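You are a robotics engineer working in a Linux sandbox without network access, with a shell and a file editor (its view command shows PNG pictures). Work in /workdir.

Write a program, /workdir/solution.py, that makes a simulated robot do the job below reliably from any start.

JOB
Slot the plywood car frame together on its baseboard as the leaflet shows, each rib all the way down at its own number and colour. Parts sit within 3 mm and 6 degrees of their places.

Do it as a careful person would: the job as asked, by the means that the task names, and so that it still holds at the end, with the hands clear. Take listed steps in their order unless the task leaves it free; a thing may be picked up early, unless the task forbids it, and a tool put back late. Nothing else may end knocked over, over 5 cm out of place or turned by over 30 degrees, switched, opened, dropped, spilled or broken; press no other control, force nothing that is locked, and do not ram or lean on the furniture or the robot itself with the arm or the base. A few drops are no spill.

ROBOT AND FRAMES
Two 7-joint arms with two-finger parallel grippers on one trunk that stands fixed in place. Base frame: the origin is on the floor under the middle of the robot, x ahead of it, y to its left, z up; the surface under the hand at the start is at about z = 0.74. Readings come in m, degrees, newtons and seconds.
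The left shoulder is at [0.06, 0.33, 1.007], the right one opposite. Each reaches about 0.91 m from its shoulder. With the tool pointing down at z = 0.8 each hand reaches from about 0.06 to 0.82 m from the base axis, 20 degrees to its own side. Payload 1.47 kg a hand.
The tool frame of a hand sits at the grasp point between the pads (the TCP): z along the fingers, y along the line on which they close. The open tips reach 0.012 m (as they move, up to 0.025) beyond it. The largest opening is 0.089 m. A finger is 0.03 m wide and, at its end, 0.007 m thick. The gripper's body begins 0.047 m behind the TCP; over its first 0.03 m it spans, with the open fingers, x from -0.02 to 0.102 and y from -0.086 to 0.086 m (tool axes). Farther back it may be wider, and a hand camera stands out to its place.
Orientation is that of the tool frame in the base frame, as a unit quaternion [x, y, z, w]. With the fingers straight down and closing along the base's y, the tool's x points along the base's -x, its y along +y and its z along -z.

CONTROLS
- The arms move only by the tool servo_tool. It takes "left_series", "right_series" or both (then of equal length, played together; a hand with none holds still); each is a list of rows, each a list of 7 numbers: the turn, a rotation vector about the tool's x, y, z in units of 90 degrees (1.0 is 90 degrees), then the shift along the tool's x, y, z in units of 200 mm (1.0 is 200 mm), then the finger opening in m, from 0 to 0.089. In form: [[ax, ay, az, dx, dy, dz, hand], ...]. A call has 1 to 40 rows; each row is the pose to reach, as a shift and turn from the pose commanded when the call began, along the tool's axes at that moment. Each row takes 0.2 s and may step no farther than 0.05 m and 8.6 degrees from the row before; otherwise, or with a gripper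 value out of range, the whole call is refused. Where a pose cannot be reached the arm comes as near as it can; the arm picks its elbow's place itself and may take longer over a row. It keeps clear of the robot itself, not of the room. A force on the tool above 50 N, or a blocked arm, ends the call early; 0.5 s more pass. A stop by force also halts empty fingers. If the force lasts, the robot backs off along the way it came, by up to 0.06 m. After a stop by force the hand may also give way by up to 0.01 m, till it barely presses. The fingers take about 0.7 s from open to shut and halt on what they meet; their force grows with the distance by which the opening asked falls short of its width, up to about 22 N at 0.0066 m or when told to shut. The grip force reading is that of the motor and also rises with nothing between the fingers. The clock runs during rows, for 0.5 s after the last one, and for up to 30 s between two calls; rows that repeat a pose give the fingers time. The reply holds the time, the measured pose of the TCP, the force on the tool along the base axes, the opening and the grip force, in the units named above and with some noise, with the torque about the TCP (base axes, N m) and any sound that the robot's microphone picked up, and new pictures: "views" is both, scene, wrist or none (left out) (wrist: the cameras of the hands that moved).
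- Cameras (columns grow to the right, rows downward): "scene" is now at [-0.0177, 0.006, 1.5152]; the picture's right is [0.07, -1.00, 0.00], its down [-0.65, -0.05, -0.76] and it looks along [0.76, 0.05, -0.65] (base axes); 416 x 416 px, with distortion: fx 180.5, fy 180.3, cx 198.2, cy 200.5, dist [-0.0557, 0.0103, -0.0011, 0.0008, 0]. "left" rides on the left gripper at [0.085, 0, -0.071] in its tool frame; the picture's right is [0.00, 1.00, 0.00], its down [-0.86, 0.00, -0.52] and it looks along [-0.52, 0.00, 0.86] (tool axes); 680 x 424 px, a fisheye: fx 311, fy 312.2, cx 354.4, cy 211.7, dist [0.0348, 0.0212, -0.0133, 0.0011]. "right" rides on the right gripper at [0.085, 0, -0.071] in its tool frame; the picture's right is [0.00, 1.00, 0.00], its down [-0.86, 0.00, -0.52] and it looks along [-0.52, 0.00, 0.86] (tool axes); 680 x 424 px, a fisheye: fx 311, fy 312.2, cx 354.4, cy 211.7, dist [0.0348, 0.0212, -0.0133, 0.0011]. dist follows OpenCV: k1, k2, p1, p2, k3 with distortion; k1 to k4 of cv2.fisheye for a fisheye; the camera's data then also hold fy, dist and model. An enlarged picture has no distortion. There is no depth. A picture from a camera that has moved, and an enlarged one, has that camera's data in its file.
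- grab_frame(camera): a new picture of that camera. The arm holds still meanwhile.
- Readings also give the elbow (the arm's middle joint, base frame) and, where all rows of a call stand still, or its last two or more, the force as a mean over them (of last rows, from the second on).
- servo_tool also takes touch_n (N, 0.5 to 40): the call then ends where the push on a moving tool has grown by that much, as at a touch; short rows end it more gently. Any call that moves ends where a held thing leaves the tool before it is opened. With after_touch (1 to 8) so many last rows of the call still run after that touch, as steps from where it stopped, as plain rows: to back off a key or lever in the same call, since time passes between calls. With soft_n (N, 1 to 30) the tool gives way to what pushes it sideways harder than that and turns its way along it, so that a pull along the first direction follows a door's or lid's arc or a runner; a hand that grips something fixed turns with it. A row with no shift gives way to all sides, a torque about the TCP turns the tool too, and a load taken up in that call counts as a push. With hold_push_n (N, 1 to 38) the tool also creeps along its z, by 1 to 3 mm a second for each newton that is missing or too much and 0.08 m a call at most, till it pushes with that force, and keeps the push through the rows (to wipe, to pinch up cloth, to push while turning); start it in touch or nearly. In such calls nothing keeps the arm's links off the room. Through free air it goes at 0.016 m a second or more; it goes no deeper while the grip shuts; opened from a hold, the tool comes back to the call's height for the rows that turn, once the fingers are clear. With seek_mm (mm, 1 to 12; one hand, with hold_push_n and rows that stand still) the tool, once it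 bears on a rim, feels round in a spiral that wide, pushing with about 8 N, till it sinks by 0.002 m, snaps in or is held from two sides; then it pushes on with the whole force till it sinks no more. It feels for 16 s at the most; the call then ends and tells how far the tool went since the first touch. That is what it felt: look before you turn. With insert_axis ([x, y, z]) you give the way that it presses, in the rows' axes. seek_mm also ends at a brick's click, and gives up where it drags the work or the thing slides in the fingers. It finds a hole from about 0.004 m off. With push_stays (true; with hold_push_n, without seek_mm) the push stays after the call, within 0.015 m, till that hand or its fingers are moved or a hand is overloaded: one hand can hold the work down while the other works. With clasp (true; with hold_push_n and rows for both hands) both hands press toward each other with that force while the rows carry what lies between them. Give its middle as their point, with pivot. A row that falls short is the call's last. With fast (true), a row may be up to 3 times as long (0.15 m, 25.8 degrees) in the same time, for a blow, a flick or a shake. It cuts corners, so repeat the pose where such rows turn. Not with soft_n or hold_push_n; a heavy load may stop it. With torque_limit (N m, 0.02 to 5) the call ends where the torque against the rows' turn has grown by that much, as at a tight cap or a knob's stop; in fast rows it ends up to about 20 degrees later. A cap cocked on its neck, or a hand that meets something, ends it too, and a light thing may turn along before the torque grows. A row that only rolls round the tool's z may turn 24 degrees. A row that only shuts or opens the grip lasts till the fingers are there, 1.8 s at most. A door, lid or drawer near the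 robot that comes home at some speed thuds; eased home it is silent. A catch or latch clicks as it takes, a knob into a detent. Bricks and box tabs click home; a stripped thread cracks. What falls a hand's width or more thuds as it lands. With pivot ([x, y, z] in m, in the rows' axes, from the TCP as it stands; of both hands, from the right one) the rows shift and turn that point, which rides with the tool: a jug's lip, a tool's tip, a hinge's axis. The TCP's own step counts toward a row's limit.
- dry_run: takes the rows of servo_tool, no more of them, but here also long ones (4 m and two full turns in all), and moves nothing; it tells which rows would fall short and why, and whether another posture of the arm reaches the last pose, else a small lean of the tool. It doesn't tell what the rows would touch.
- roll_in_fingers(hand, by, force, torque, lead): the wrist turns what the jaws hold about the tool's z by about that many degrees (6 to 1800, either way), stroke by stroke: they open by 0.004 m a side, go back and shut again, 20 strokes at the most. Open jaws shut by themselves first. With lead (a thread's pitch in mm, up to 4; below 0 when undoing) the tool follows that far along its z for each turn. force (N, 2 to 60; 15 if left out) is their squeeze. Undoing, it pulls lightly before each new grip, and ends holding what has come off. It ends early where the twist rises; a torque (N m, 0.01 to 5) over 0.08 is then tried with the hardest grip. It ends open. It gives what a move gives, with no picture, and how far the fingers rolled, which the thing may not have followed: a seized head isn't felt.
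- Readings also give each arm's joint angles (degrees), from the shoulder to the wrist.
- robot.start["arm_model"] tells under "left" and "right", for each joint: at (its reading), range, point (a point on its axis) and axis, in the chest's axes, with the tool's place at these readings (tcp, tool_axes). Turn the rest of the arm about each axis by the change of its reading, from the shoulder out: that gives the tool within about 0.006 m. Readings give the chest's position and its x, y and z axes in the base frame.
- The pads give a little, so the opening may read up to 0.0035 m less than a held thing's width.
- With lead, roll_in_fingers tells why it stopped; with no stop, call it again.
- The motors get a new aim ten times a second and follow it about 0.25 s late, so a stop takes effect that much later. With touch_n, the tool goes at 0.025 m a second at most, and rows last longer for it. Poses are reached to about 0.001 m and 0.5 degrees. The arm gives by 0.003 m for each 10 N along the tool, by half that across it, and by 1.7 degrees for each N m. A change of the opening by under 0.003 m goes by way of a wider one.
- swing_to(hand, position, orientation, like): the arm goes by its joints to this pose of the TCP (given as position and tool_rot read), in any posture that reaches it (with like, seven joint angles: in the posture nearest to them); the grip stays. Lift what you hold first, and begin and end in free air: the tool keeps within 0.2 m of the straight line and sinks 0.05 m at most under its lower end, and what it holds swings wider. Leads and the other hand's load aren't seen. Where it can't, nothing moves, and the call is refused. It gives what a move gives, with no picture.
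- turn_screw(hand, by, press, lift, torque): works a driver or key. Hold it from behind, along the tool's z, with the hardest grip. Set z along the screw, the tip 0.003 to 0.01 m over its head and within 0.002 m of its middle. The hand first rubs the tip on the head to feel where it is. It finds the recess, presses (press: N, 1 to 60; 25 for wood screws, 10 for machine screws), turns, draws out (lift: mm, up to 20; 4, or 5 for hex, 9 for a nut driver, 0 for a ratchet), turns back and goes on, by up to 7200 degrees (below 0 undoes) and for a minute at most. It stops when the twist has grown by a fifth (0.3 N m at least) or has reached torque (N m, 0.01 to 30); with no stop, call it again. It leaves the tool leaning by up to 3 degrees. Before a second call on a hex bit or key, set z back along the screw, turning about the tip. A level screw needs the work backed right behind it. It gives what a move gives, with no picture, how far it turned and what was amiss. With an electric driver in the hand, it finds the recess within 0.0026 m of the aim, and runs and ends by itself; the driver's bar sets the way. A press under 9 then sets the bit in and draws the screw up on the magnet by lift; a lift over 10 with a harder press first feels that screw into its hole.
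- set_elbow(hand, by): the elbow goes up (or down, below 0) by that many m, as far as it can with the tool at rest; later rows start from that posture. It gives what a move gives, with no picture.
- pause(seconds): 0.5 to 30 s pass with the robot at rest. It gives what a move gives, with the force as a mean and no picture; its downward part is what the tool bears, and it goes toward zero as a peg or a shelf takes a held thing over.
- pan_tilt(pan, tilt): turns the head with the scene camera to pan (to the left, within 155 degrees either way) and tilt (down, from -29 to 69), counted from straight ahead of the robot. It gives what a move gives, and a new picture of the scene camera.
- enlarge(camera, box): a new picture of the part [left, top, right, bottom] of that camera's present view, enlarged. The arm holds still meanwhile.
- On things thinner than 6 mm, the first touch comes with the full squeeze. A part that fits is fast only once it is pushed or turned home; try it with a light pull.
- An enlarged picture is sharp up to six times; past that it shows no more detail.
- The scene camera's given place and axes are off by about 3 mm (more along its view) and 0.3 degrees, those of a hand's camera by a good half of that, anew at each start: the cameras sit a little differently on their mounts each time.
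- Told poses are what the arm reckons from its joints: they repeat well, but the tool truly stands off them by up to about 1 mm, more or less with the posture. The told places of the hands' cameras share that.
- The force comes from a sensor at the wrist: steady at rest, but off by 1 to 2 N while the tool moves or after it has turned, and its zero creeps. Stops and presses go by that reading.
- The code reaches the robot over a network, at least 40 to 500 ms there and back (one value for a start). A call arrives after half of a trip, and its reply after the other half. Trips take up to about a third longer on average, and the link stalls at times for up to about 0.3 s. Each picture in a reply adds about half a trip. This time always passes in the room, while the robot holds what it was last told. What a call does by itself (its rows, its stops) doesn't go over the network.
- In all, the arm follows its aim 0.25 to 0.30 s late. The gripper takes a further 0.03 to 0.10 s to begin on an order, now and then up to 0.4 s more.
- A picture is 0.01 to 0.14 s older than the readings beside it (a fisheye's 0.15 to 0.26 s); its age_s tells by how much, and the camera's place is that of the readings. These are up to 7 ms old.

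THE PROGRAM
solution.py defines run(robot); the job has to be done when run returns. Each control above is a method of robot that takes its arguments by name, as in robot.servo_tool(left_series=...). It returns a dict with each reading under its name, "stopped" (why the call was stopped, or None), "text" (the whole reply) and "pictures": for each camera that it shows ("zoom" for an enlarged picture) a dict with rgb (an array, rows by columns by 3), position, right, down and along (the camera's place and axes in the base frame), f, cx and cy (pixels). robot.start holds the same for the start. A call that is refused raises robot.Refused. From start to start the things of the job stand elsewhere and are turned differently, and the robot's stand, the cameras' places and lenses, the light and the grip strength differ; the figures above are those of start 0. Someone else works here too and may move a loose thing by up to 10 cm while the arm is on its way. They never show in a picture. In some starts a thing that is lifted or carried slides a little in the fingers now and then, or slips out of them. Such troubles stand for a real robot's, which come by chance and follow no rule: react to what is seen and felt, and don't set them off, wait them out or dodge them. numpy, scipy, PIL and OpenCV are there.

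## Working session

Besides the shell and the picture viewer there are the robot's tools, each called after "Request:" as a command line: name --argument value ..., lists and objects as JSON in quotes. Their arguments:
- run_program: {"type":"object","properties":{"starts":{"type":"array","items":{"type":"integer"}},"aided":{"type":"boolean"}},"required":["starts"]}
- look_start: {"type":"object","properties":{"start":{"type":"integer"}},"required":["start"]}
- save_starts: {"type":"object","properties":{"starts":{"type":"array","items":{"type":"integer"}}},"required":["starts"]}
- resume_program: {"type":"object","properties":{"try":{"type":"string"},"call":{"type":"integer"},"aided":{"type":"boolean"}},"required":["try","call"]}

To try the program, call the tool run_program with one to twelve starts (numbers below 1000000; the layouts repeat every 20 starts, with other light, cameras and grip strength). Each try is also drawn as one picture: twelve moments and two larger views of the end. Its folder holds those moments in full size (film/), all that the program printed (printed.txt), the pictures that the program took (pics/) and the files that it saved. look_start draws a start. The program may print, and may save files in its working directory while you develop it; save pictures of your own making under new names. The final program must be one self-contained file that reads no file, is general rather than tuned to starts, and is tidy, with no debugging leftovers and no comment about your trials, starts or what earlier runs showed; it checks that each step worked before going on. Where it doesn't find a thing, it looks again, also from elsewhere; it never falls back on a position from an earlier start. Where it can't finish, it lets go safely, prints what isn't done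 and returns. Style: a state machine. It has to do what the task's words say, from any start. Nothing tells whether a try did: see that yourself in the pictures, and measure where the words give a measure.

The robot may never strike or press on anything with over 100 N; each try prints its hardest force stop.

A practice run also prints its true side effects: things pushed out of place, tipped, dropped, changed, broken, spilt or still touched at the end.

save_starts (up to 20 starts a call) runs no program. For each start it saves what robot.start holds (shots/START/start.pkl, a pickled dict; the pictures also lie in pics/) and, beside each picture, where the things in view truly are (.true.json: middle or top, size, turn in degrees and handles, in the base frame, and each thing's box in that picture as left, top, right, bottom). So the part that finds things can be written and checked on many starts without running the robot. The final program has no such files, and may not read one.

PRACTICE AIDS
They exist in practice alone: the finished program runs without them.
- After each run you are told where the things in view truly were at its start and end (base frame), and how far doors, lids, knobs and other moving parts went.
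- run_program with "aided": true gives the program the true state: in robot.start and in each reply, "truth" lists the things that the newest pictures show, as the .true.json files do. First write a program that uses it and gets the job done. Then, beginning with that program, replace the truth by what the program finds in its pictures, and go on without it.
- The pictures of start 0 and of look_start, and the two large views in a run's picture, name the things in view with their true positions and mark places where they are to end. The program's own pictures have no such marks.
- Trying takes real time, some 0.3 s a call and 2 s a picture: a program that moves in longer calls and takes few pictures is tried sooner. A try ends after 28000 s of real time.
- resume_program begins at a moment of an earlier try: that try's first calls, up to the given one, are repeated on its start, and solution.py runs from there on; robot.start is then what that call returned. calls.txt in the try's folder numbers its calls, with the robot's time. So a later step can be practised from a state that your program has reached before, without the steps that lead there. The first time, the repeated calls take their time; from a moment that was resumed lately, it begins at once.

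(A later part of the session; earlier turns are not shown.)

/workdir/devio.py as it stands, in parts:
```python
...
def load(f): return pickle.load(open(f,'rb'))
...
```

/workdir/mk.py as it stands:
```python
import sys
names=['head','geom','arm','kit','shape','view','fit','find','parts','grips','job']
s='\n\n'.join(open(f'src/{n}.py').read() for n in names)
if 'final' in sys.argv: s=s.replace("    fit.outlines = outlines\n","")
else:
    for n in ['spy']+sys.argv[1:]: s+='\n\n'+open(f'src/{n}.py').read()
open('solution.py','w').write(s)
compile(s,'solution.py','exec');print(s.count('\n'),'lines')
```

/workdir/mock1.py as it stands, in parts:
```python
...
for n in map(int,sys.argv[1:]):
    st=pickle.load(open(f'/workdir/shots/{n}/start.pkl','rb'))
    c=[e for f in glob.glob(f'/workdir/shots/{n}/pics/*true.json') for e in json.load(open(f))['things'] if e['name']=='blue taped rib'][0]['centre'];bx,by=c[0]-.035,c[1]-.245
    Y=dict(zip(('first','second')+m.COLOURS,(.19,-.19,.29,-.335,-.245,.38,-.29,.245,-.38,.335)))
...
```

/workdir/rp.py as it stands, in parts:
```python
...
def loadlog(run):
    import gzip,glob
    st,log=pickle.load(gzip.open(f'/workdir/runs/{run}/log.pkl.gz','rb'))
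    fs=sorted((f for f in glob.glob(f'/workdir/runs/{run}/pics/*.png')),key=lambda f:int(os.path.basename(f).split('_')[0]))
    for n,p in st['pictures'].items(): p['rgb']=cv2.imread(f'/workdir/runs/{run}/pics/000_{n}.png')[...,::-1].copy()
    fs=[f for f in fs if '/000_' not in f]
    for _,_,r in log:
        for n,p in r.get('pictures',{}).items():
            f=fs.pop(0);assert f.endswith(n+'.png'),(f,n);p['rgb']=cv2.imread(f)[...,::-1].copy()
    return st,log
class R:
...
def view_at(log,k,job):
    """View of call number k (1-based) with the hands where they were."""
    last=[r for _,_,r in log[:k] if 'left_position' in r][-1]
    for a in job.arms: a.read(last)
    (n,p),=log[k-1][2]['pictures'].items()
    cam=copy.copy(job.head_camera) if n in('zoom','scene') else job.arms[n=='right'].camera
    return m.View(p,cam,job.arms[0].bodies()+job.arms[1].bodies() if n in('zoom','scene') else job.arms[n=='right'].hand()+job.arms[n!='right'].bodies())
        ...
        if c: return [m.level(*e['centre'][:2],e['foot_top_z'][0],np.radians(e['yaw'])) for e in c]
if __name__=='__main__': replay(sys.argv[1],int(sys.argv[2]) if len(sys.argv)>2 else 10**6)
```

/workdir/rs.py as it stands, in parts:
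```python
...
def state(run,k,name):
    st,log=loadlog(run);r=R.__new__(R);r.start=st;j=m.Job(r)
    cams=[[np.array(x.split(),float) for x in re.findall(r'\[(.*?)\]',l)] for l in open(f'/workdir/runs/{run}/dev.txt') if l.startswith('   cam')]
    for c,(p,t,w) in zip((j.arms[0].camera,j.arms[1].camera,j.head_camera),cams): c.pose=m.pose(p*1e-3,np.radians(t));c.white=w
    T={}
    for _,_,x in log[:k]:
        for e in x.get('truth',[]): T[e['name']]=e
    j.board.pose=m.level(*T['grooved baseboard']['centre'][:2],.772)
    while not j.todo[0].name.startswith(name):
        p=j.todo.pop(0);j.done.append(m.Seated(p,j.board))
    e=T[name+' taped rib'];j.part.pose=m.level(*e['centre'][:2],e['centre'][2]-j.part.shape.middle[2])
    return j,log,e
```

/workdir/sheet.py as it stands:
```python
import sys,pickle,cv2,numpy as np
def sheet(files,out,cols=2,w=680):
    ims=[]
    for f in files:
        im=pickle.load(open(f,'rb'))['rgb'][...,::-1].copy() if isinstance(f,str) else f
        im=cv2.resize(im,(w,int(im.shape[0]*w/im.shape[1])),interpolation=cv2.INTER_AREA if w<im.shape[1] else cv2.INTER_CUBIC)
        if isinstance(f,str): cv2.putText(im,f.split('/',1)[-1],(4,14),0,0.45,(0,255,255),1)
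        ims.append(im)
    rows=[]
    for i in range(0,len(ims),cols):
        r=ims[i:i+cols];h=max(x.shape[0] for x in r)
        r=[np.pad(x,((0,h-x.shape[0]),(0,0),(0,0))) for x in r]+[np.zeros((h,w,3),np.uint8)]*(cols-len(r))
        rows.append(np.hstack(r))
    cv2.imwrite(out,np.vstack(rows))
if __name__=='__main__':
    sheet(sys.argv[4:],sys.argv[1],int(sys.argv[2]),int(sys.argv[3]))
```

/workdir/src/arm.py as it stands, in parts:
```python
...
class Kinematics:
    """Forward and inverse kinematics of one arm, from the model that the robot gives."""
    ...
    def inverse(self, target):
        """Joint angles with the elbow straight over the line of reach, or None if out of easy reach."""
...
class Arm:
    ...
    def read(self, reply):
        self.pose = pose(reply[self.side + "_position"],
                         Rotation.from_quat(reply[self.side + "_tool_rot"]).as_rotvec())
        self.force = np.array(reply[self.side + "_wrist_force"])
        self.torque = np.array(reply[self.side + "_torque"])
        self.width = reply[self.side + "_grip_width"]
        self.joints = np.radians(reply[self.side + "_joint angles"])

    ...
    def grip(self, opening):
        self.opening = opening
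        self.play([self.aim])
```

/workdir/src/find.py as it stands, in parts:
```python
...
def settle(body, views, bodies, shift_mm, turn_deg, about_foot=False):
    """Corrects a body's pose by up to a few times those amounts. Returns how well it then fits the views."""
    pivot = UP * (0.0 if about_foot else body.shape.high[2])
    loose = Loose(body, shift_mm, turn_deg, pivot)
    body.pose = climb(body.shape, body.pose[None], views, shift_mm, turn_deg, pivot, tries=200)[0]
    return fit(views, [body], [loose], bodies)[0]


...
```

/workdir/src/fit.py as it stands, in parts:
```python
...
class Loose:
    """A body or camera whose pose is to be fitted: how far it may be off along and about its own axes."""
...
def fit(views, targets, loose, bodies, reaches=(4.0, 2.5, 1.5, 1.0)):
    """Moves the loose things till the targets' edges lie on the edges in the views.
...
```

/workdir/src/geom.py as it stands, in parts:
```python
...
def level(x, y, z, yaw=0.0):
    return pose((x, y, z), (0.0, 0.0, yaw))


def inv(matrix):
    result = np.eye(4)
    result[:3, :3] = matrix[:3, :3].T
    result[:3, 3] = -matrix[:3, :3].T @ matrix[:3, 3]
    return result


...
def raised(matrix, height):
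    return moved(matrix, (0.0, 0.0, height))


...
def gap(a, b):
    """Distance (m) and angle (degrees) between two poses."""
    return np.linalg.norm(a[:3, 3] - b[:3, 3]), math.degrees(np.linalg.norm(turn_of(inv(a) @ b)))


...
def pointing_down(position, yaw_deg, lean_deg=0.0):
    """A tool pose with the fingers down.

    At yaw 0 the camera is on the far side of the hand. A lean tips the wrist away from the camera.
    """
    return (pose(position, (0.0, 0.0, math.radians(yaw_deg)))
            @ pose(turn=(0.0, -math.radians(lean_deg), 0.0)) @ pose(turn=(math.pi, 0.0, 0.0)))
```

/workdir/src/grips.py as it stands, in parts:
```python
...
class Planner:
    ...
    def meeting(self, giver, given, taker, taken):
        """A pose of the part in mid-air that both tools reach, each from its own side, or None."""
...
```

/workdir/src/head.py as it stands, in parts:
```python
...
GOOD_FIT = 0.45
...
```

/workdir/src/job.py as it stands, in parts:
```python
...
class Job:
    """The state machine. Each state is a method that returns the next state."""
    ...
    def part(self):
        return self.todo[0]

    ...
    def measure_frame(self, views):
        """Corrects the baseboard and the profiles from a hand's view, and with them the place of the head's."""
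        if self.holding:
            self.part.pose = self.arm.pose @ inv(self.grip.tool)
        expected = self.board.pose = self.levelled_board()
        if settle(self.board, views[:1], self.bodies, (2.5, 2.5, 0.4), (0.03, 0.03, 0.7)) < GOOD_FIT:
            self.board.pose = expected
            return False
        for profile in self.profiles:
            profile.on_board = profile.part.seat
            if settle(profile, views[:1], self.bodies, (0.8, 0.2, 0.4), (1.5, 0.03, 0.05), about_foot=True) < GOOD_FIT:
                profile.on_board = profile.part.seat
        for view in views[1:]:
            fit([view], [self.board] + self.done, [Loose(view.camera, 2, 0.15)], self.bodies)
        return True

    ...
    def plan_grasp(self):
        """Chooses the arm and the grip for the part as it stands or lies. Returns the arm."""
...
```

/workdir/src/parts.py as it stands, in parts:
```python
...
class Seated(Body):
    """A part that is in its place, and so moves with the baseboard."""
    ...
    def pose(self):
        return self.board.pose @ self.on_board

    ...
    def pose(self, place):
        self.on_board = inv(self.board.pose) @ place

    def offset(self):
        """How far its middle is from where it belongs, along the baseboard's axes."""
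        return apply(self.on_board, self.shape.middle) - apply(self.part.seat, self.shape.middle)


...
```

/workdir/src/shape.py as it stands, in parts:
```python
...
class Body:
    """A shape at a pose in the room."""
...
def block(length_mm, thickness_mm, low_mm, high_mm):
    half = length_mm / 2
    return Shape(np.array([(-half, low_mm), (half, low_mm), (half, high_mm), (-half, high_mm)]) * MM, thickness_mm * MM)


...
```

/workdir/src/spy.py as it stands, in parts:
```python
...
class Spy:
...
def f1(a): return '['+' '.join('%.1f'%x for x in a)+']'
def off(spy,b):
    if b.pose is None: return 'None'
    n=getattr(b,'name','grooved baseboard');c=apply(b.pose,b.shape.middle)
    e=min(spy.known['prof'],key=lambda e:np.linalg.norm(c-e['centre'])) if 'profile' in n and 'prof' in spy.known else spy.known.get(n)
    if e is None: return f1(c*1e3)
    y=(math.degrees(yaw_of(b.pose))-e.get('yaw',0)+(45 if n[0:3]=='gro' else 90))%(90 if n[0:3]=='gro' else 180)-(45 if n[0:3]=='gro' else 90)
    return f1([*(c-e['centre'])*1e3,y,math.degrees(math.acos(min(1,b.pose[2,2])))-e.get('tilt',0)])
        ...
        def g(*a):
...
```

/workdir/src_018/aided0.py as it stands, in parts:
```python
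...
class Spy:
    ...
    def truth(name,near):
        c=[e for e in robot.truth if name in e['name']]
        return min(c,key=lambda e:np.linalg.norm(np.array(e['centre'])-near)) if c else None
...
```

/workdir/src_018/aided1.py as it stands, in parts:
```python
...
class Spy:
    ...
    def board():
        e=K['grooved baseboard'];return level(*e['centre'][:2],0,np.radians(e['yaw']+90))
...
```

```bash
cd /workdir && cat > t19.py <<'EOF'
"""measure_frame on logged verify/align views"""
from rp import *
import re
def cams(j,run):
    C=[[np.array(x.split(),float) for x in re.findall(r'\[(.*?)\]',l)] for l in open(f'/workdir/runs/{run}/dev.txt') if l.startswith('   cam')]
    for c,(p,t,w) in zip((j.arms[0].camera,j.arms[1].camera,j.head_camera),C): c.pose=m.pose(p*1e-3,np.radians(t));c.white=w
def build(run,st,log,k,name):
    r=R.__new__(R);r.start=st;j=m.Job(r);cams(j,run);T={};P=[]
    for _,_,x in log[:k]:
        for e in x.get('truth',[]): T[e['name']]=e
        p=[e for e in x.get('truth',[]) if 'prof' in e['name']]
        if len(p)==2:P=p
    j.board.pose=m.level(*T['grooved baseboard']['centre'][:2],.772)
    while not j.todo[0].name.startswith(name): j.done.append(m.Seated(j.todo.pop(0),j.board))
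    for q in j.todo:
        e=T[q.name.replace(' rib',' taped rib')];q.pose=m.level(*e['centre'][:2],e['centre'][2]-q.shape.middle[2])
    return j,T,sorted(P,key=lambda e:e['centre'][0])
if __name__=='__main__':
  for run in sys.argv[1:]:
    st,log=loadlog(run);print(run)
    for l in open(f'runs/{run}/dev.txt'):
        w=l.split()
        if len(w)>4 and w[2].startswith(('verify>','align>')) and w[3] not in('first','second','red','orange'):
            k=int(w[0].split('-')[1]);k=max(i+1 for i in range(k) if 'zoom' in log[i][2].get('pictures',{}))
            j,T,P=build(run,st,log,k,w[3]);b=j.board.pose.copy()
            views=[view_at(log,k-1,j),view_at(log,k,j)];m.SHARES.clear();ok=j.measure_frame(views)
            sh=m.fit(views[:1],j.done,[m.Loose(j.board,0,0)],j.bodies,(1.5,1))
            print(' ',w[2][:3],w[3][:3],w[4],np.round(m.SHARES,2),'board',m.f1((j.board.pose-b)[:3,3]*1e3),'prof',*[m.f1(p.offset()[:2]*1e3) for p in j.profiles],'true',*[m.f1((np.array(e['centre'])-b[:3,3]-p.part.seat[:3,3])[:2]*1e3) for e,p in zip(P,j.profiles)],np.round(sh[2:],1))
EOF
(python t19.py 018_start29 018_start26 > /tmp/a.txt &  python t19.py 018_start24 018_start20 > /tmp/b.txt; wait); cat /tmp/a.txt /tmp/b.txt | sed 's/\.0\b//g'
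```

```text
018_start29
  ali yel r [0.96 0.77 0.79] board [-0.1 -1.4 -0.2] prof [-0.2 -0] [-0.1 -0.4] true [0 0] [0 0] [0.6 0.7]
  ver yel r [0.95 0.7  0.63] board [0.1 -1.3 -0.3] prof [-0.1 0.1] [0.1 -0.2] true [0 0] [0 0] [0.4 0.4]
  ali gre l [0.95 0.84 0.84] board [-0.9 -1.2 -0.4] prof [0.1 -0.1] [0.1 -0.4] true [0 0] [0 0] [0.6 0.7 0.7]
  ver gre l [0.95 0.83 0.84] board [-1.3 -1.5 -0.3] prof [0.2 -0.4] [0 -0.1] true [0 0] [0 0] [0.6 0.5 0.4]
  ali tea r [0.94 0.67 0.81] board [0.6 -1.4 -0.3] prof [0 -0.5] [-0 -0.5] true [0 0] [0 0] [0.6 0.6 0.6 0.6]
  ver tea r [0.96 0.68 0.71] board [0 -1.6 -0.4] prof [2 -0.5] [2 -0.4] true [2 0] [2 0] [0.4 0.6 0.5 0.5]
  ali blu l [0.97 0.78 0.73] board [-1 -1.5 -0.2] prof [2.1 -0.3] [2 -0.7] true [2 0] [2 0] [0.5 0.5 0.4 0.4 0.6]
  ver blu l [0.95 0.67 0.62] board [-1.2 -1.2 -0.2] prof [2.4 -0.3] [2.3 -0.4] true [3 0] [3 0] [0.8 0.4 0.3 0.3 0.4]
  ali pur r [0.96 0.59 0.62] board [0.3 -1.3 0] prof [2.3 -0.2] [2.1 -0.6] true [3 0] [3 0] [0.5 0.4 0.3 0.2 0.5 0.3]
  ver pur r [0.96 0.53 0.7 ] board [0.2 -1.5 -0.1] prof [2.2 -0.2] [1.9 -0.4] true [2 0] [2 0] [0.4 0.4 0.3 0.4 0.7 0.4]
  ali bla l [0.95 0.53 0.57] board [-1.2 -1.2 -0] prof [2.3 -0.1] [2.1 -0.5] true [2 0] [2 0] [0.3 0.2 0.3 0.2 0.2 0.2 0.6]
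  ver bla l [0.91 0.68 0.6 ] board [-1.4 -0.9 -0.2] prof [2.3 -0.5] [2.2 -0.3] true [3 0] [3 0] [0.  0.6 0.2 0.3 0.3 0.3 0.3]
018_start26
  ali yel r [0.96 0.85 0.82] board [-1 0.8 0] prof [-0.4 -0.2] [-0.2 -0.2] true [-0 0] [-0 0] [0.5 0.6]
  ver yel r [0.95 0.72 0.65] board [-1.2 0.5 -0] prof [-0.3 -0.1] [-0.2 0.1] true [-0 0] [-0 0] [0.5 0.3]
  ali gre l [0.96 0.88 0.86] board [-1.1 -0.4 -0.4] prof [-0.2 -0.1] [-0.2 0.1] true [-0 0] [-0 0] [0.5 0.4 0.6]
  ver gre l [0.96 0.86 0.83] board [-1.4 -0.4 -0.2] prof [0.3 -0.4] [0.1 -0.2] true [-0 0] [-0 0] [0.7 0.6 0.5]
  ali tea r [0.95 0.83 0.82] board [-1 0.8 0] prof [0.2 -0.5] [0.2 -0.7] true [-0 0] [-0 0] [0.6 0.6 0.7 0.3]
  ali tea r [0.95 0.79 0.81] board [-1 0.5 -0.3] prof [0.1 -0.5] [-0 -0.3] true [-0 0] [-0 0] [0.7 0.7 0.7 0.6]
  ver tea r [0.96 0.68 0.75] board [-0.9 0.4 -0.3] prof [0 -0.6] [0.1 0.1] true [-0 0] [-0 1] [0.6 0.8 0.7 0.6]
  ali blu l [0.97 0.79 0.8 ] board [-1 -0.5 -0.2] prof [0.1 -0.3] [-0 0.2] true [-0 0] [-0 1] [0.7 0.6 0.5 0.5 0.2]
  ver blu l [0.95 0.68 0.65] board [-1.5 -0.1 0.1] prof [0.2 -0.5] [0 -0.1] true [-0 0] [-0 0] [0.8 0.7 0.5 0.6 0.6]
  ali pur r [0.96 0.6  0.67] board [-1.1 0.6 -0.2] prof [0.2 -0.3] [0.1 -0.4] true [-0 0] [-0 0] [0.7 0.6 0.5 0.5 0.6 0.3]
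  ver pur r [0.96 0.54 0.72] board [-0.8 0.7 -0.2] prof [-0.2 -0.3] [-1.1 0.1] true [-0 0] [-1 1] [0.6 0.6 0.6 0.5 0.6 0.5]
  ver pur l [0.95 0.62 0.72] board [-1.6 -0.2 0.1] prof [-0.1 -0] [-1.2 0.4] true [-0 0] [-1 1] [0.6 0.6 0.7 0.7 0.4 0.5]
  ali bla l [0.96 0.5  0.55] board [-1.4 -0.3 -0.1] prof [-0.1 -0.2] [-0.2 0.3] true [-0 0] [-0 1] [0.8 0.6 0.5 0.4 0.3 0.2 0.2]
  ver bla l [0.94 0.63 0.66] board [-1.4 -0.2 -0.1] prof [-0 -0.4] [-0.1 0.2] true [-0 0] [-0 1] [0.  0.6 0.5 0.7 0.6 0.6 0.3]
018_start24
  ali yel r [0.95 0.9  0.8 ] board [0.8 0.4 -0.4] prof [-0.4 0.1] [-0.1 0] true [-0 0] [0 0] [0.6 0.7]
  ver yel r [0.91 0.78 0.67] board [0.7 0.3 -0.5] prof [-2.3 -0.3] [-2.2 -0.2] true [-2 -1] [-2 0] [0.4 0.4]
  ver yel r [0.93 0.78 0.67] board [0.7 0.5 -0.3] prof [-2.3 -0.3] [-2.2 -0.2] true [-2 -1] [-2 0] [0.4 0.4]
  ver yel r [0.92 0.78 0.66] board [0.7 0.2 -0.4] prof [-2.3 -0.2] [-2.1 -0.2] true [-2 -1] [-2 0] [0.5 0.4]
  ver yel r [0.93 0.77 0.68] board [0.9 0.5 -0.4] prof [-2.3 -0.3] [-2.2 -0.2] true [-2 -1] [-2 0] [0.4 0.3]
  ver yel r [0.94 0.76 0.65] board [0.5 0.1 -0.4] prof [-2.3 -0.2] [-2.2 -0.2] true [-2 -1] [-2 0] [0.4 0.4]
018_start20
  ali yel r [0.96 0.86 0.87] board [-0 0.4 -0.1] prof [-0.2 0.1] [0.2 0.4] true [-0 0] [0 1] [0.4 0.5]
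  ver yel r [0.95 0.82 0.71] board [-0.4 0.1 -0.2] prof [-0.2 0.3] [0.2 0.5] true [-0 0] [0 0] [0.2 0.3]
  ali gre l [0.95 0.87 0.86] board [0.2 0.4 -0.2] prof [-0.1 -0.1] [0.2 0] true [-0 0] [0 0] [0.4 0.6 0.7]
  ver gre l [0.94 0.83 0.81] board [0.3 0.5 -0.1] prof [0.3 -0.2] [0.3 0.2] true [-0 0] [0 0] [0.6 0.6 0.5]
  ali tea r [0.92 0.81 0.78] board [-0 0.4 -0] prof [0.4 0.2] [0.3 0.1] true [-0 0] [0 0] [0.6 0.7 0.5 0.6]
  ver tea r [0.95 0.82 0.7 ] board [0.3 0.3 -0.2] prof [-0.3 -0.5] [-0.2 -0.3] true [-0 0] [0 0] [0.6 0.6 0.5 0.7]
  ali blu l [0.97 0.82 0.79] board [0.2 0.4 0.1] prof [-0.1 -0.4] [-0.2 -0.4] true [-0 0] [0 0] [0.6 0.6 0.5 0.6 0.7]
  ver blu l [0.94 0.73 0.72] board [-0 0.2 -0] prof [-0.2 -0.3] [-0.2 0.1] true [-0 0] [0 0] [0.7 0.5 0.3 0.3 0.3]
  ali pur r [0.95 0.42 0.49] board [-0.1 0.8 0.2] prof [0 0] [-0.1 -0.1] true [-0 0] [0 0] [0.7 0.6 0.5 0.6 0.6 0.6]
  ali pur r [0.96 0.35 0.5 ] board [-0.1 1 0] prof [0 0] [-0.1 -0.1] true [-0 0] [0 0] [0.7 0.6 0.5 0.6 0.7 0.7]
  ali pur r [0.96 0.46 0.51] board [-0.1 1 0] prof [-0.1 0.1] [-0.1 -0.1] true [-0 0] [0 0] [0.7 0.6 0.5 0.6 0.7 0.6]
  ali pur r [0.96 0.38 0.49] board [-0.1 1 0] prof [0 0] [-0.1 -0.1] true [-0 0] [0 0] [0.7 0.7 0.5 0.7 0.6 0.6]
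  ali pur r [0.96 0.42 0.51] board [0.2 0.7 0.2] prof [0 0] [-0.2 -0.2] true [-0 0] [0 0] [0.6 0.5 0.5 0.5 0.5 0.4]
  ali pur r [0.95 0.41 0.52] board [0.2 0.6 0.2] prof [0 0] [-0.2 -0.1] true [-0 0] [0 0] [0.6 0.5 0.5 0.5 0.5 0.4]
  ali pur r [0.96 0.39 0.52] board [0.2 0.7 0.3] prof [0 0] [-0.2 -0.1] true [-0 0] [0 0] [0.6 0.5 0.4 0.5 0.5 0.4]
  ali pur r [0.96 0.42 0.52] board [0.2 0.6 0.3] prof [0 0] [-0.2 -0.1] true [-0 0] [0 0] [0.6 0.5 0.5 0.5 0.5 0.3]
```

```bash
cd /workdir && python - <<'EOF'
def sub(f,a,b,n=1):
    s=open(f).read();assert s.count(a)>=1,(f,a);open(f,'w').write(s.replace(a,b) if n==0 else s.replace(a,b,n))
sub('src/job.py','''            if settle(profile, views[:1], self.bodies, (0.8, 0.2, 0.4), (1.5, 0.03, 0.05), about_foot=True) < GOOD_FIT:
                profile.on_board = profile.part.seat
''','''            settle(profile, views[:1], self.bodies, (0.8, 0.2, 0.4), (1.5, 0.03, 0.05), about_foot=True)
''')
EOF
python mk.py; cat > t20.py <<'EOF'
"""measure_held on logged align views"""
from t19 import *
rng=np.random.default_rng(0)
for run in sys.argv[1:]:
    st,log=loadlog(run);out=[];seen=set()
    for l in open(f'runs/{run}/dev.txt'):
        w=l.split()
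        if len(w)>4 and w[2].startswith(('align>')) and w[3] not in('first','second') and w[3] not in seen:
            seen.add(w[3]);k=int(w[0].split('-')[1]);k=max(i+1 for i in range(k) if 'zoom' in log[i][2].get('pictures',{}))
            j,T,P=build(run,st,log,k,w[3]);b=j.board.pose.copy();p0=j.part.pose.copy()
            views=[view_at(log,k-1,j),view_at(log,k,j)];ok=j.measure_frame(views);d=j.board.pose@m.inv(b)
            j.part.pose=m.raised(d@p0,.003);s=m.settle(j.part,views,j.bodies,(1.2,.6,4),(.1,.8,.1))
            n=[len(o.points) for o in m.fit.outlines]
            out.append(f"{w[3][:3]} {s:.2f} {n[-1]} "+m.f1((j.part.pose-d@p0)[:3,3]*1e3))
    print(run[-2:],' | '.join(out))
EOF
(python t20.py 018_start20 018_start21 018_start22 018_start23 > /tmp/a.txt &  python t20.py 018_start27 018_start29 018_start30 018_start31 > /tmp/b.txt; wait); cat /tmp/a.txt /tmp/b.txt | sed 's/\.0\b//g'
```

```text
1634 lines
20 red 0.85 42 [-0.3 0.1 0] | ora 0.91 59 [-0.2 0.2 0.7] | yel 0.78 60 [0.2 0.1 -0.1] | gre 0.79 122 [0.4 0.1 0.7] | tea 0.80 144 [0.4 0.3 0.6] | blu 0.84 145 [-0.1 -0.8 0.6] | pur 0.82 29 [0.5 0.3 2.1]
21 red 0.89 49 [-0.3 0.2 -0.1] | ora 0.83 54 [0.3 -0.3 0.6] | yel 0.81 90 [0.2 0.1 -0] | gre 0.82 117 [0.2 0.4 0.4] | tea 0.72 141 [0.8 0.3 0.5] | blu 0.77 143 [1.1 -0.4 -1] | pur 0.81 74 [1.5 0.4 -1.2] | bla 0.83 112 [-0.2 -0.2 -0.3]
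22 red 0.88 47 [-0.5 -0.2 0.7] | ora 0.80 54 [0.2 0.3 0.6] | yel 0.85 91 [-0.2 -0.6 1] | gre 0.77 131 [-0.4 0 0.1] | tea 0.79 146 [0.5 0 0.2] | blu 0.81 149 [1.3 0.1 -0.6] | pur 0.73 32 [-0 0.3 1.1] | bla 0.84 119 [1.1 -0.3 -0.4]
23 red 0.82 76 [-0.1 -0.2 0.8] | ora 0.77 85 [-0.6 -0.5 0.3] | yel 0.73 91 [-0.5 -0.1 -0.1] | gre 0.92 72 [0.3 -0.4 -0.1] | tea 0.93 79 [-0.7 -0.8 0.1] | blu 0.78 113 [0.2 -0 1.1] | pur 0.77 98 [0.2 -0.2 0.7] | bla 0.80 89 [1.1 -0.6 0.4]
27 red 0.85 50 [1.4 0.2 1.3] | ora 0.90 54 [0 0.4 0.9] | yel 0.82 67 [-0.4 0.4 0.5] | gre 0.77 125 [-0.4 0.1 2.4] | tea 0.80 145 [-0.6 -0.1 1.4] | blu 0.81 148 [-0 -0.3 1.3] | pur 0.84 33 [-0.4 0.3 0.5]
29 red 0.79 68 [-0.1 0.1 -0.3] | ora 0.78 54 [-0.2 -0.2 0.9] | yel 0.88 71 [-0.5 -0.3 1.5] | gre 0.86 73 [-0.6 0.2 0.4] | tea 0.82 123 [-0.7 -0.5 1.1] | blu 0.79 130 [-0.1 -0 0.9] | pur 0.77 115 [-0.1 -0.2 1.4] | bla 0.80 102 [0.1 -0.4 -0.1]
30 red 0.84 85 [-0.1 0.3 0] | ora 0.69 95 [0.3 -0 0] | yel 0.71 91 [-0.5 0.1 -0.1] | gre 0.80 110 [-0.6 0.5 0.5] | tea 0.88 79 [0.1 -0.1 0.3] | blu 0.92 72 [0.1 -0.3 1.2] | pur 0.83 67 [-0.2 -0.2 0.6] | bla 0.80 81 [-0.4 0.3 0.6]
31 red 0.72 74 [-0.4 0.2 0.2] | ora 0.73 84 [-0 0.1 0] | yel 0.67 81 [-0.6 -0.1 0.1] | gre 0.93 73 [-0.5 -0.6 -0.2] | tea 0.90 78 [0.2 -0.3 0.5] | blu 0.80 110 [0.6 -0.6 0.2] | pur 0.80 97 [-0.4 0.1 0.5] | bla 0.82 89 [-0.2 -0.6 -0.2]
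```

```bash
cd /workdir && cat > t21.py <<'EOF'
"""planner on synthetic landings"""
from rp import *
import time,sv
def scene(n,name):
    st=pickle.load(open(f'/workdir/shots/{n}/start.pkl','rb'));r=R.__new__(R);r.start=st;j=m.Job(r);T=sv.truth(n)
    bx,by=T['blue'][:2,3]-(.035,.245);j.board.pose=m.level(bx,by,.772)
    for p in j.todo:p.pose=T[p.name.split()[0]]
    j.holders=[m.Body(m.block(*m.HOLDER_MM),p.pose@m.pose(m.ALONG*x)) for p in j.todo for x in p.holders]
    while not j.todo[0].name.startswith(name): j.done.append(m.Seated(j.todo.pop(0),j.board))
    j.take_turn=lambda a:(setattr(j,'arm',a),a)[1]
    return j,bx,by
def flat(p,x,y,z,yaw,face=1):
    return m.pose((x,y,z+.003),m.UP*np.radians(yaw))@m.pose(turn=m.ALONG*face*np.pi/2)@m.pose(-p.shape.middle)
def show(j,tag):
    t=time.time()
    try:
        a=j.plan_grasp();g=j.grip;s=f'{a.side[0]} w={g.width*1e3:.0f} at={m.f1(g.tool[:3,3]*1e3)} y={m.f1(g.tool[:3,1])}'
        if j.relay: r=j.relay;s+=f' take={m.f1(r.grip.tool[:3,3]*1e3)} lean={np.degrees(np.arccos(-r.grip.tool[2,2])):.0f} zs={m.f1((r.meeting@g.tool)[:3,2])}{m.f1((r.meeting@r.turn@r.grip.tool)[:3,2])} turn={m.gap(j.part.pose,r.meeting)[1]:.0f}'
    except m.Stuck as e: s='STUCK'
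    print(tag,s.replace('.0 ',' ').replace('.0]',']'),f'{time.time()-t:.0f}s',flush=True)
if __name__=='__main__':
  for name in sys.argv[2:]:
    for yaw,face in((0,1),(0,-1),(70,1)):
        j,bx,by=scene(int(sys.argv[1]),name);p=j.part;s=np.sign(p.pose[1,3]-by)
        p.pose=flat(p,bx-.1 if name not in('first','second') else bx+.03,by+s*.3,.752,yaw,face) if name not in('first','second') else flat(p,bx+.15,by+s*.2,.764,90+yaw/7,face)
        show(j,f'{name} {yaw} {face}')
EOF
(python t21.py 6 red orange yellow green first > /tmp/a.txt 2>&1 & python t21.py 6 teal blue purple black second > /tmp/b.txt 2>&1; wait); cat /tmp/a.txt /tmp/b.txt
```

```text
red 0 1 l w=47 at=[-28 20.1 23.5] y=[0 0 1] take=[12 0 50] lean=20 zs=[0 -0.7 -0.7][0 0.7 -0.7] turn=49 1s
red 0 -1 l w=47 at=[-28 -20.1 23.5] y=[0 0 -1] take=[12 0 50] lean=20 zs=[-0.3 -0.7 -0.6][-0.3 0.7 -0.6] turn=152 2s
red 70 1 l w=47 at=[-28 20.1 23.5] y=[0 0 1] take=[12 0 50] lean=20 zs=[0 -0.7 -0.7][0 0.7 -0.7] turn=99 2s
orange 0 1 r w=57 at=[-28 18.4 28.5] y=[0 0 1] take=[-12 0 54] lean=10 zs=[-0.3 0.7 -0.6][-0.3 -0.7 -0.6] turn=161 1s
orange 0 -1 r w=57 at=[-28 -18.4 28.5] y=[0 0 -1] take=[-12 0 54] lean=10 zs=[-0.3 0.7 -0.6][-0.3 -0.7 -0.6] turn=50 1s
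orange 70 1 r w=57 at=[-28 18.4 28.5] y=[0 0 1] take=[-12 0 54] lean=10 zs=[-0.3 0.7 -0.6][-0.3 -0.7 -0.6] turn=100 1s
yellow 0 1 r w=65 at=[-28 16.7 32.5] y=[0 0 1] take=[-12 0 68] lean=10 zs=[-0.3 0.7 -0.6][-0.3 -0.7 -0.6] turn=161 1s
yellow 0 -1 r w=65 at=[-28 -16.7 32.5] y=[0 0 -1] take=[-12 0 68] lean=10 zs=[-0.3 0.7 -0.6][-0.3 -0.7 -0.6] turn=50 1s
yellow 70 1 r w=65 at=[-28 16.7 32.5] y=[0 0 1] take=[-12 0 68] lean=10 zs=[-0.3 0.7 -0.6][-0.3 -0.7 -0.6] turn=100 1s
green 0 1 l w=30 at=[-59 21.7 -7.4] y=[-0.9 0 0.4] take=[0 0 84] lean=0 zs=[0 -0.7 -0.7][0 0.7 -0.7] turn=45 1s
green 0 -1 l w=30 at=[-59 -21.7 -7.4] y=[-0.9 0 0.4] take=[0 0 84] lean=0 zs=[-0.3 -0.7 -0.6][-0.3 0.7 -0.6] turn=171 1s
green 70 1 l w=30 at=[-59 21.7 -7.4] y=[-0.9 0 0.4] take=[0 0 84] lean=0 zs=[0 -0.7 -0.7][0 0.7 -0.7] turn=82 1s
first 0 1 l w=62 at=[114.6 9.3 29.7] y=[0.1 0 1] take=[0 0 93.7] lean=0 zs=[-0.3 -0.7 -0.6][-0.3 0.7 -0.6] turn=92 1s
first 0 -1 l w=70 at=[76 -7.4 35.2] y=[0 0 1] take=[0 0 93.7] lean=0 zs=[0 -0.7 -0.7][0 0.7 -0.7] turn=98 1s
first 70 1 l w=80 at=[-111.4 4.3 38.6] y=[-0.1 0 1] take=[0 0 93.7] lean=0 zs=[-0.3 -0.7 -0.6][-0.3 0.7 -0.6] turn=100 1s
teal 0 1 r w=31 at=[-57.9 21.6 -7.5] y=[-0.9 0 0.3] take=[0 0 91] lean=0 zs=[-0.3 0.7 -0.6][-0.3 -0.7 -0.6] turn=170 1s
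teal 0 -1 r w=31 at=[-57.9 -21.6 -7.5] y=[-0.9 0 0.3] take=[0 0 91] lean=0 zs=[-0 0.7 -0.7][-0 -0.7 -0.7] turn=45 1s
teal 70 1 r w=31 at=[-57.9 21.6 -7.5] y=[-0.9 0 0.3] take=[0 0 91] lean=0 zs=[-0.3 0.7 -0.6][-0.3 -0.7 -0.6] turn=108 1s
blue 0 1 l w=32 at=[-60 21.5 -6.5] y=[-0.9 0 0.4] take=[0 0 85] lean=0 zs=[0 -0.7 -0.7][0 0.7 -0.7] turn=45 1s
blue 0 -1 l w=32 at=[-60 -21.5 -6.5] y=[-0.9 0 0.4] take=[0 0 85] lean=0 zs=[-0.3 -0.7 -0.6][-0.3 0.7 -0.6] turn=171 1s
blue 70 1 l w=32 at=[-60 21.5 -6.5] y=[-0.9 0 0.4] take=[0 0 85] lean=0 zs=[0 -0.7 -0.7][0 0.7 -0.7] turn=82 1s
purple 0 1 r w=75 at=[-28 14 37.5] y=[0 0 1] take=[12 0 70] lean=0 zs=[-0.3 0.7 -0.6][-0.3 -0.7 -0.6] turn=170 1s
purple 0 -1 r w=75 at=[-28 -14 37.5] y=[0 0 -1] take=[12 0 70] lean=0 zs=[0 0.7 -0.7][0 -0.7 -0.7] turn=45 1s
purple 70 1 r w=75 at=[-28 14 37.5] y=[0 0 1] take=[12 0 70] lean=0 zs=[-0.3 0.7 -0.6][-0.3 -0.7 -0.6] turn=108 1s
black 0 1 l w=64 at=[-28 17 32] y=[0 0 1] take=[-12 0 61] lean=10 zs=[-0.3 -0.7 -0.6][-0.3 0.7 -0.6] turn=50 1s
black 0 -1 l w=64 at=[-28 -17 32] y=[0 0 -1] take=[-12 0 61] lean=10 zs=[-0.3 -0.7 -0.6][-0.3 0.7 -0.6] turn=161 1s
black 70 1 l w=64 at=[-28 17 32] y=[0 0 1] take=[-12 0 61] lean=10 zs=[-0.3 -0.7 -0.6][-0.3 0.7 -0.6] turn=84 1s
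second 0 1 STUCK 2s
second 0 -1 r w=70 at=[76 -7.4 35.2] y=[0 0 1] take=[0 0 93.7] lean=0 zs=[-0.3 0.6 -0.7][0.3 -0.6 -0.7] turn=78 1s
second 70 1 r w=80 at=[-111.4 4.3 38.6] y=[-0.1 0 1] take=[0 0 93.7] lean=0 zs=[-0.3 0.7 -0.6][-0.3 -0.7 -0.6] turn=84 1s
```

```bash
cd /workdir && python mock1.py 4 >/dev/null; grep purple /tmp/dev.txt | cut -c1-150; python - <<'EOF'
from rp import *
st=pickle.load(open('shots/4/start.pkl','rb'));k=m.Kinematics(st,'right');print(np.degrees(k.limits).round())
m.LEAST_ELBOW_BEND=0
for y in(-.225,-.26,-.291):
  for z in(.84,.88,.919,.96):
    q=k.inverse(m.pointing_down((.632,y,z),0,45));print(y,z,None if q is None else np.degrees(q).round())
EOF
```

```text
   purple rib [635.0 -225.0 789.5]
246-253 289s locate>grasp purple r sh[] part[635.0 -225.0 789.5]
253-255 294s grasp>lift purple r sh[] w=0.006/0.0060 at=-0 up=4.0 lean=45
255-256 297s lift>carry purple r sh[]
256-257 301s carry>align purple r sh[]
257-265 303s align>insert purple r sh[] part[600.0 255.0 898.0] board[600.0 155.0 762.0] prof[0.0 0.0 0.0]
265-266 311s insert>release purple r sh[] short=-6.0 F=[0. 0. 0.]
266-268 313s release>verify purple r sh[]
The purple rib is in its place.
268-272 315s verify>locate purple r sh[] part[600.0 255.0 809.5] board[600.0 155.0 762.0] prof[0.0 0.0 0.0] seat[0.0 0.0 0.0][0.0 0.0 0.0]
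[[-175.  175.]
 [-116.  118.]
 [-175.  175.]
 [  -3.  181.]
 [-175.  175.]
 [ -95.  178.]
 [-175.  175.]]
-0.225 0.84 [   7.   21.    0.  118. -130.    6.  135.]
-0.225 0.88 [   5.   16.    0.  121. -113.    4.  116.]
-0.225 0.919 [  4.  11.   0. 125. -91.   3.  94.]
-0.225 0.96 [  5.   5.   0. 129. -65.   4.  69.]
-0.26 0.84 [ 14.  23.   0. 137.  23. -26. -11.]
-0.26 0.88 [ 16.  17.   0. 136.  35. -20. -22.]
-0.26 0.919 [ 20.  13.   0. 126.  81. -14. -66.]
-0.26 0.96 [  0.   4.   0. 131. -61.   0.  61.]
-0.291 0.84 [  8.  22.   0. 138.  13. -26.  -6.]
-0.291 0.88 [  9.  15.   0. 138.  19. -20. -12.]
-0.291 0.919 [ 13.  10.   0. 135.  45. -13. -35.]
-0.291 0.96 [ -3.   4.   0. 133. -52.  -3.  49.]
```

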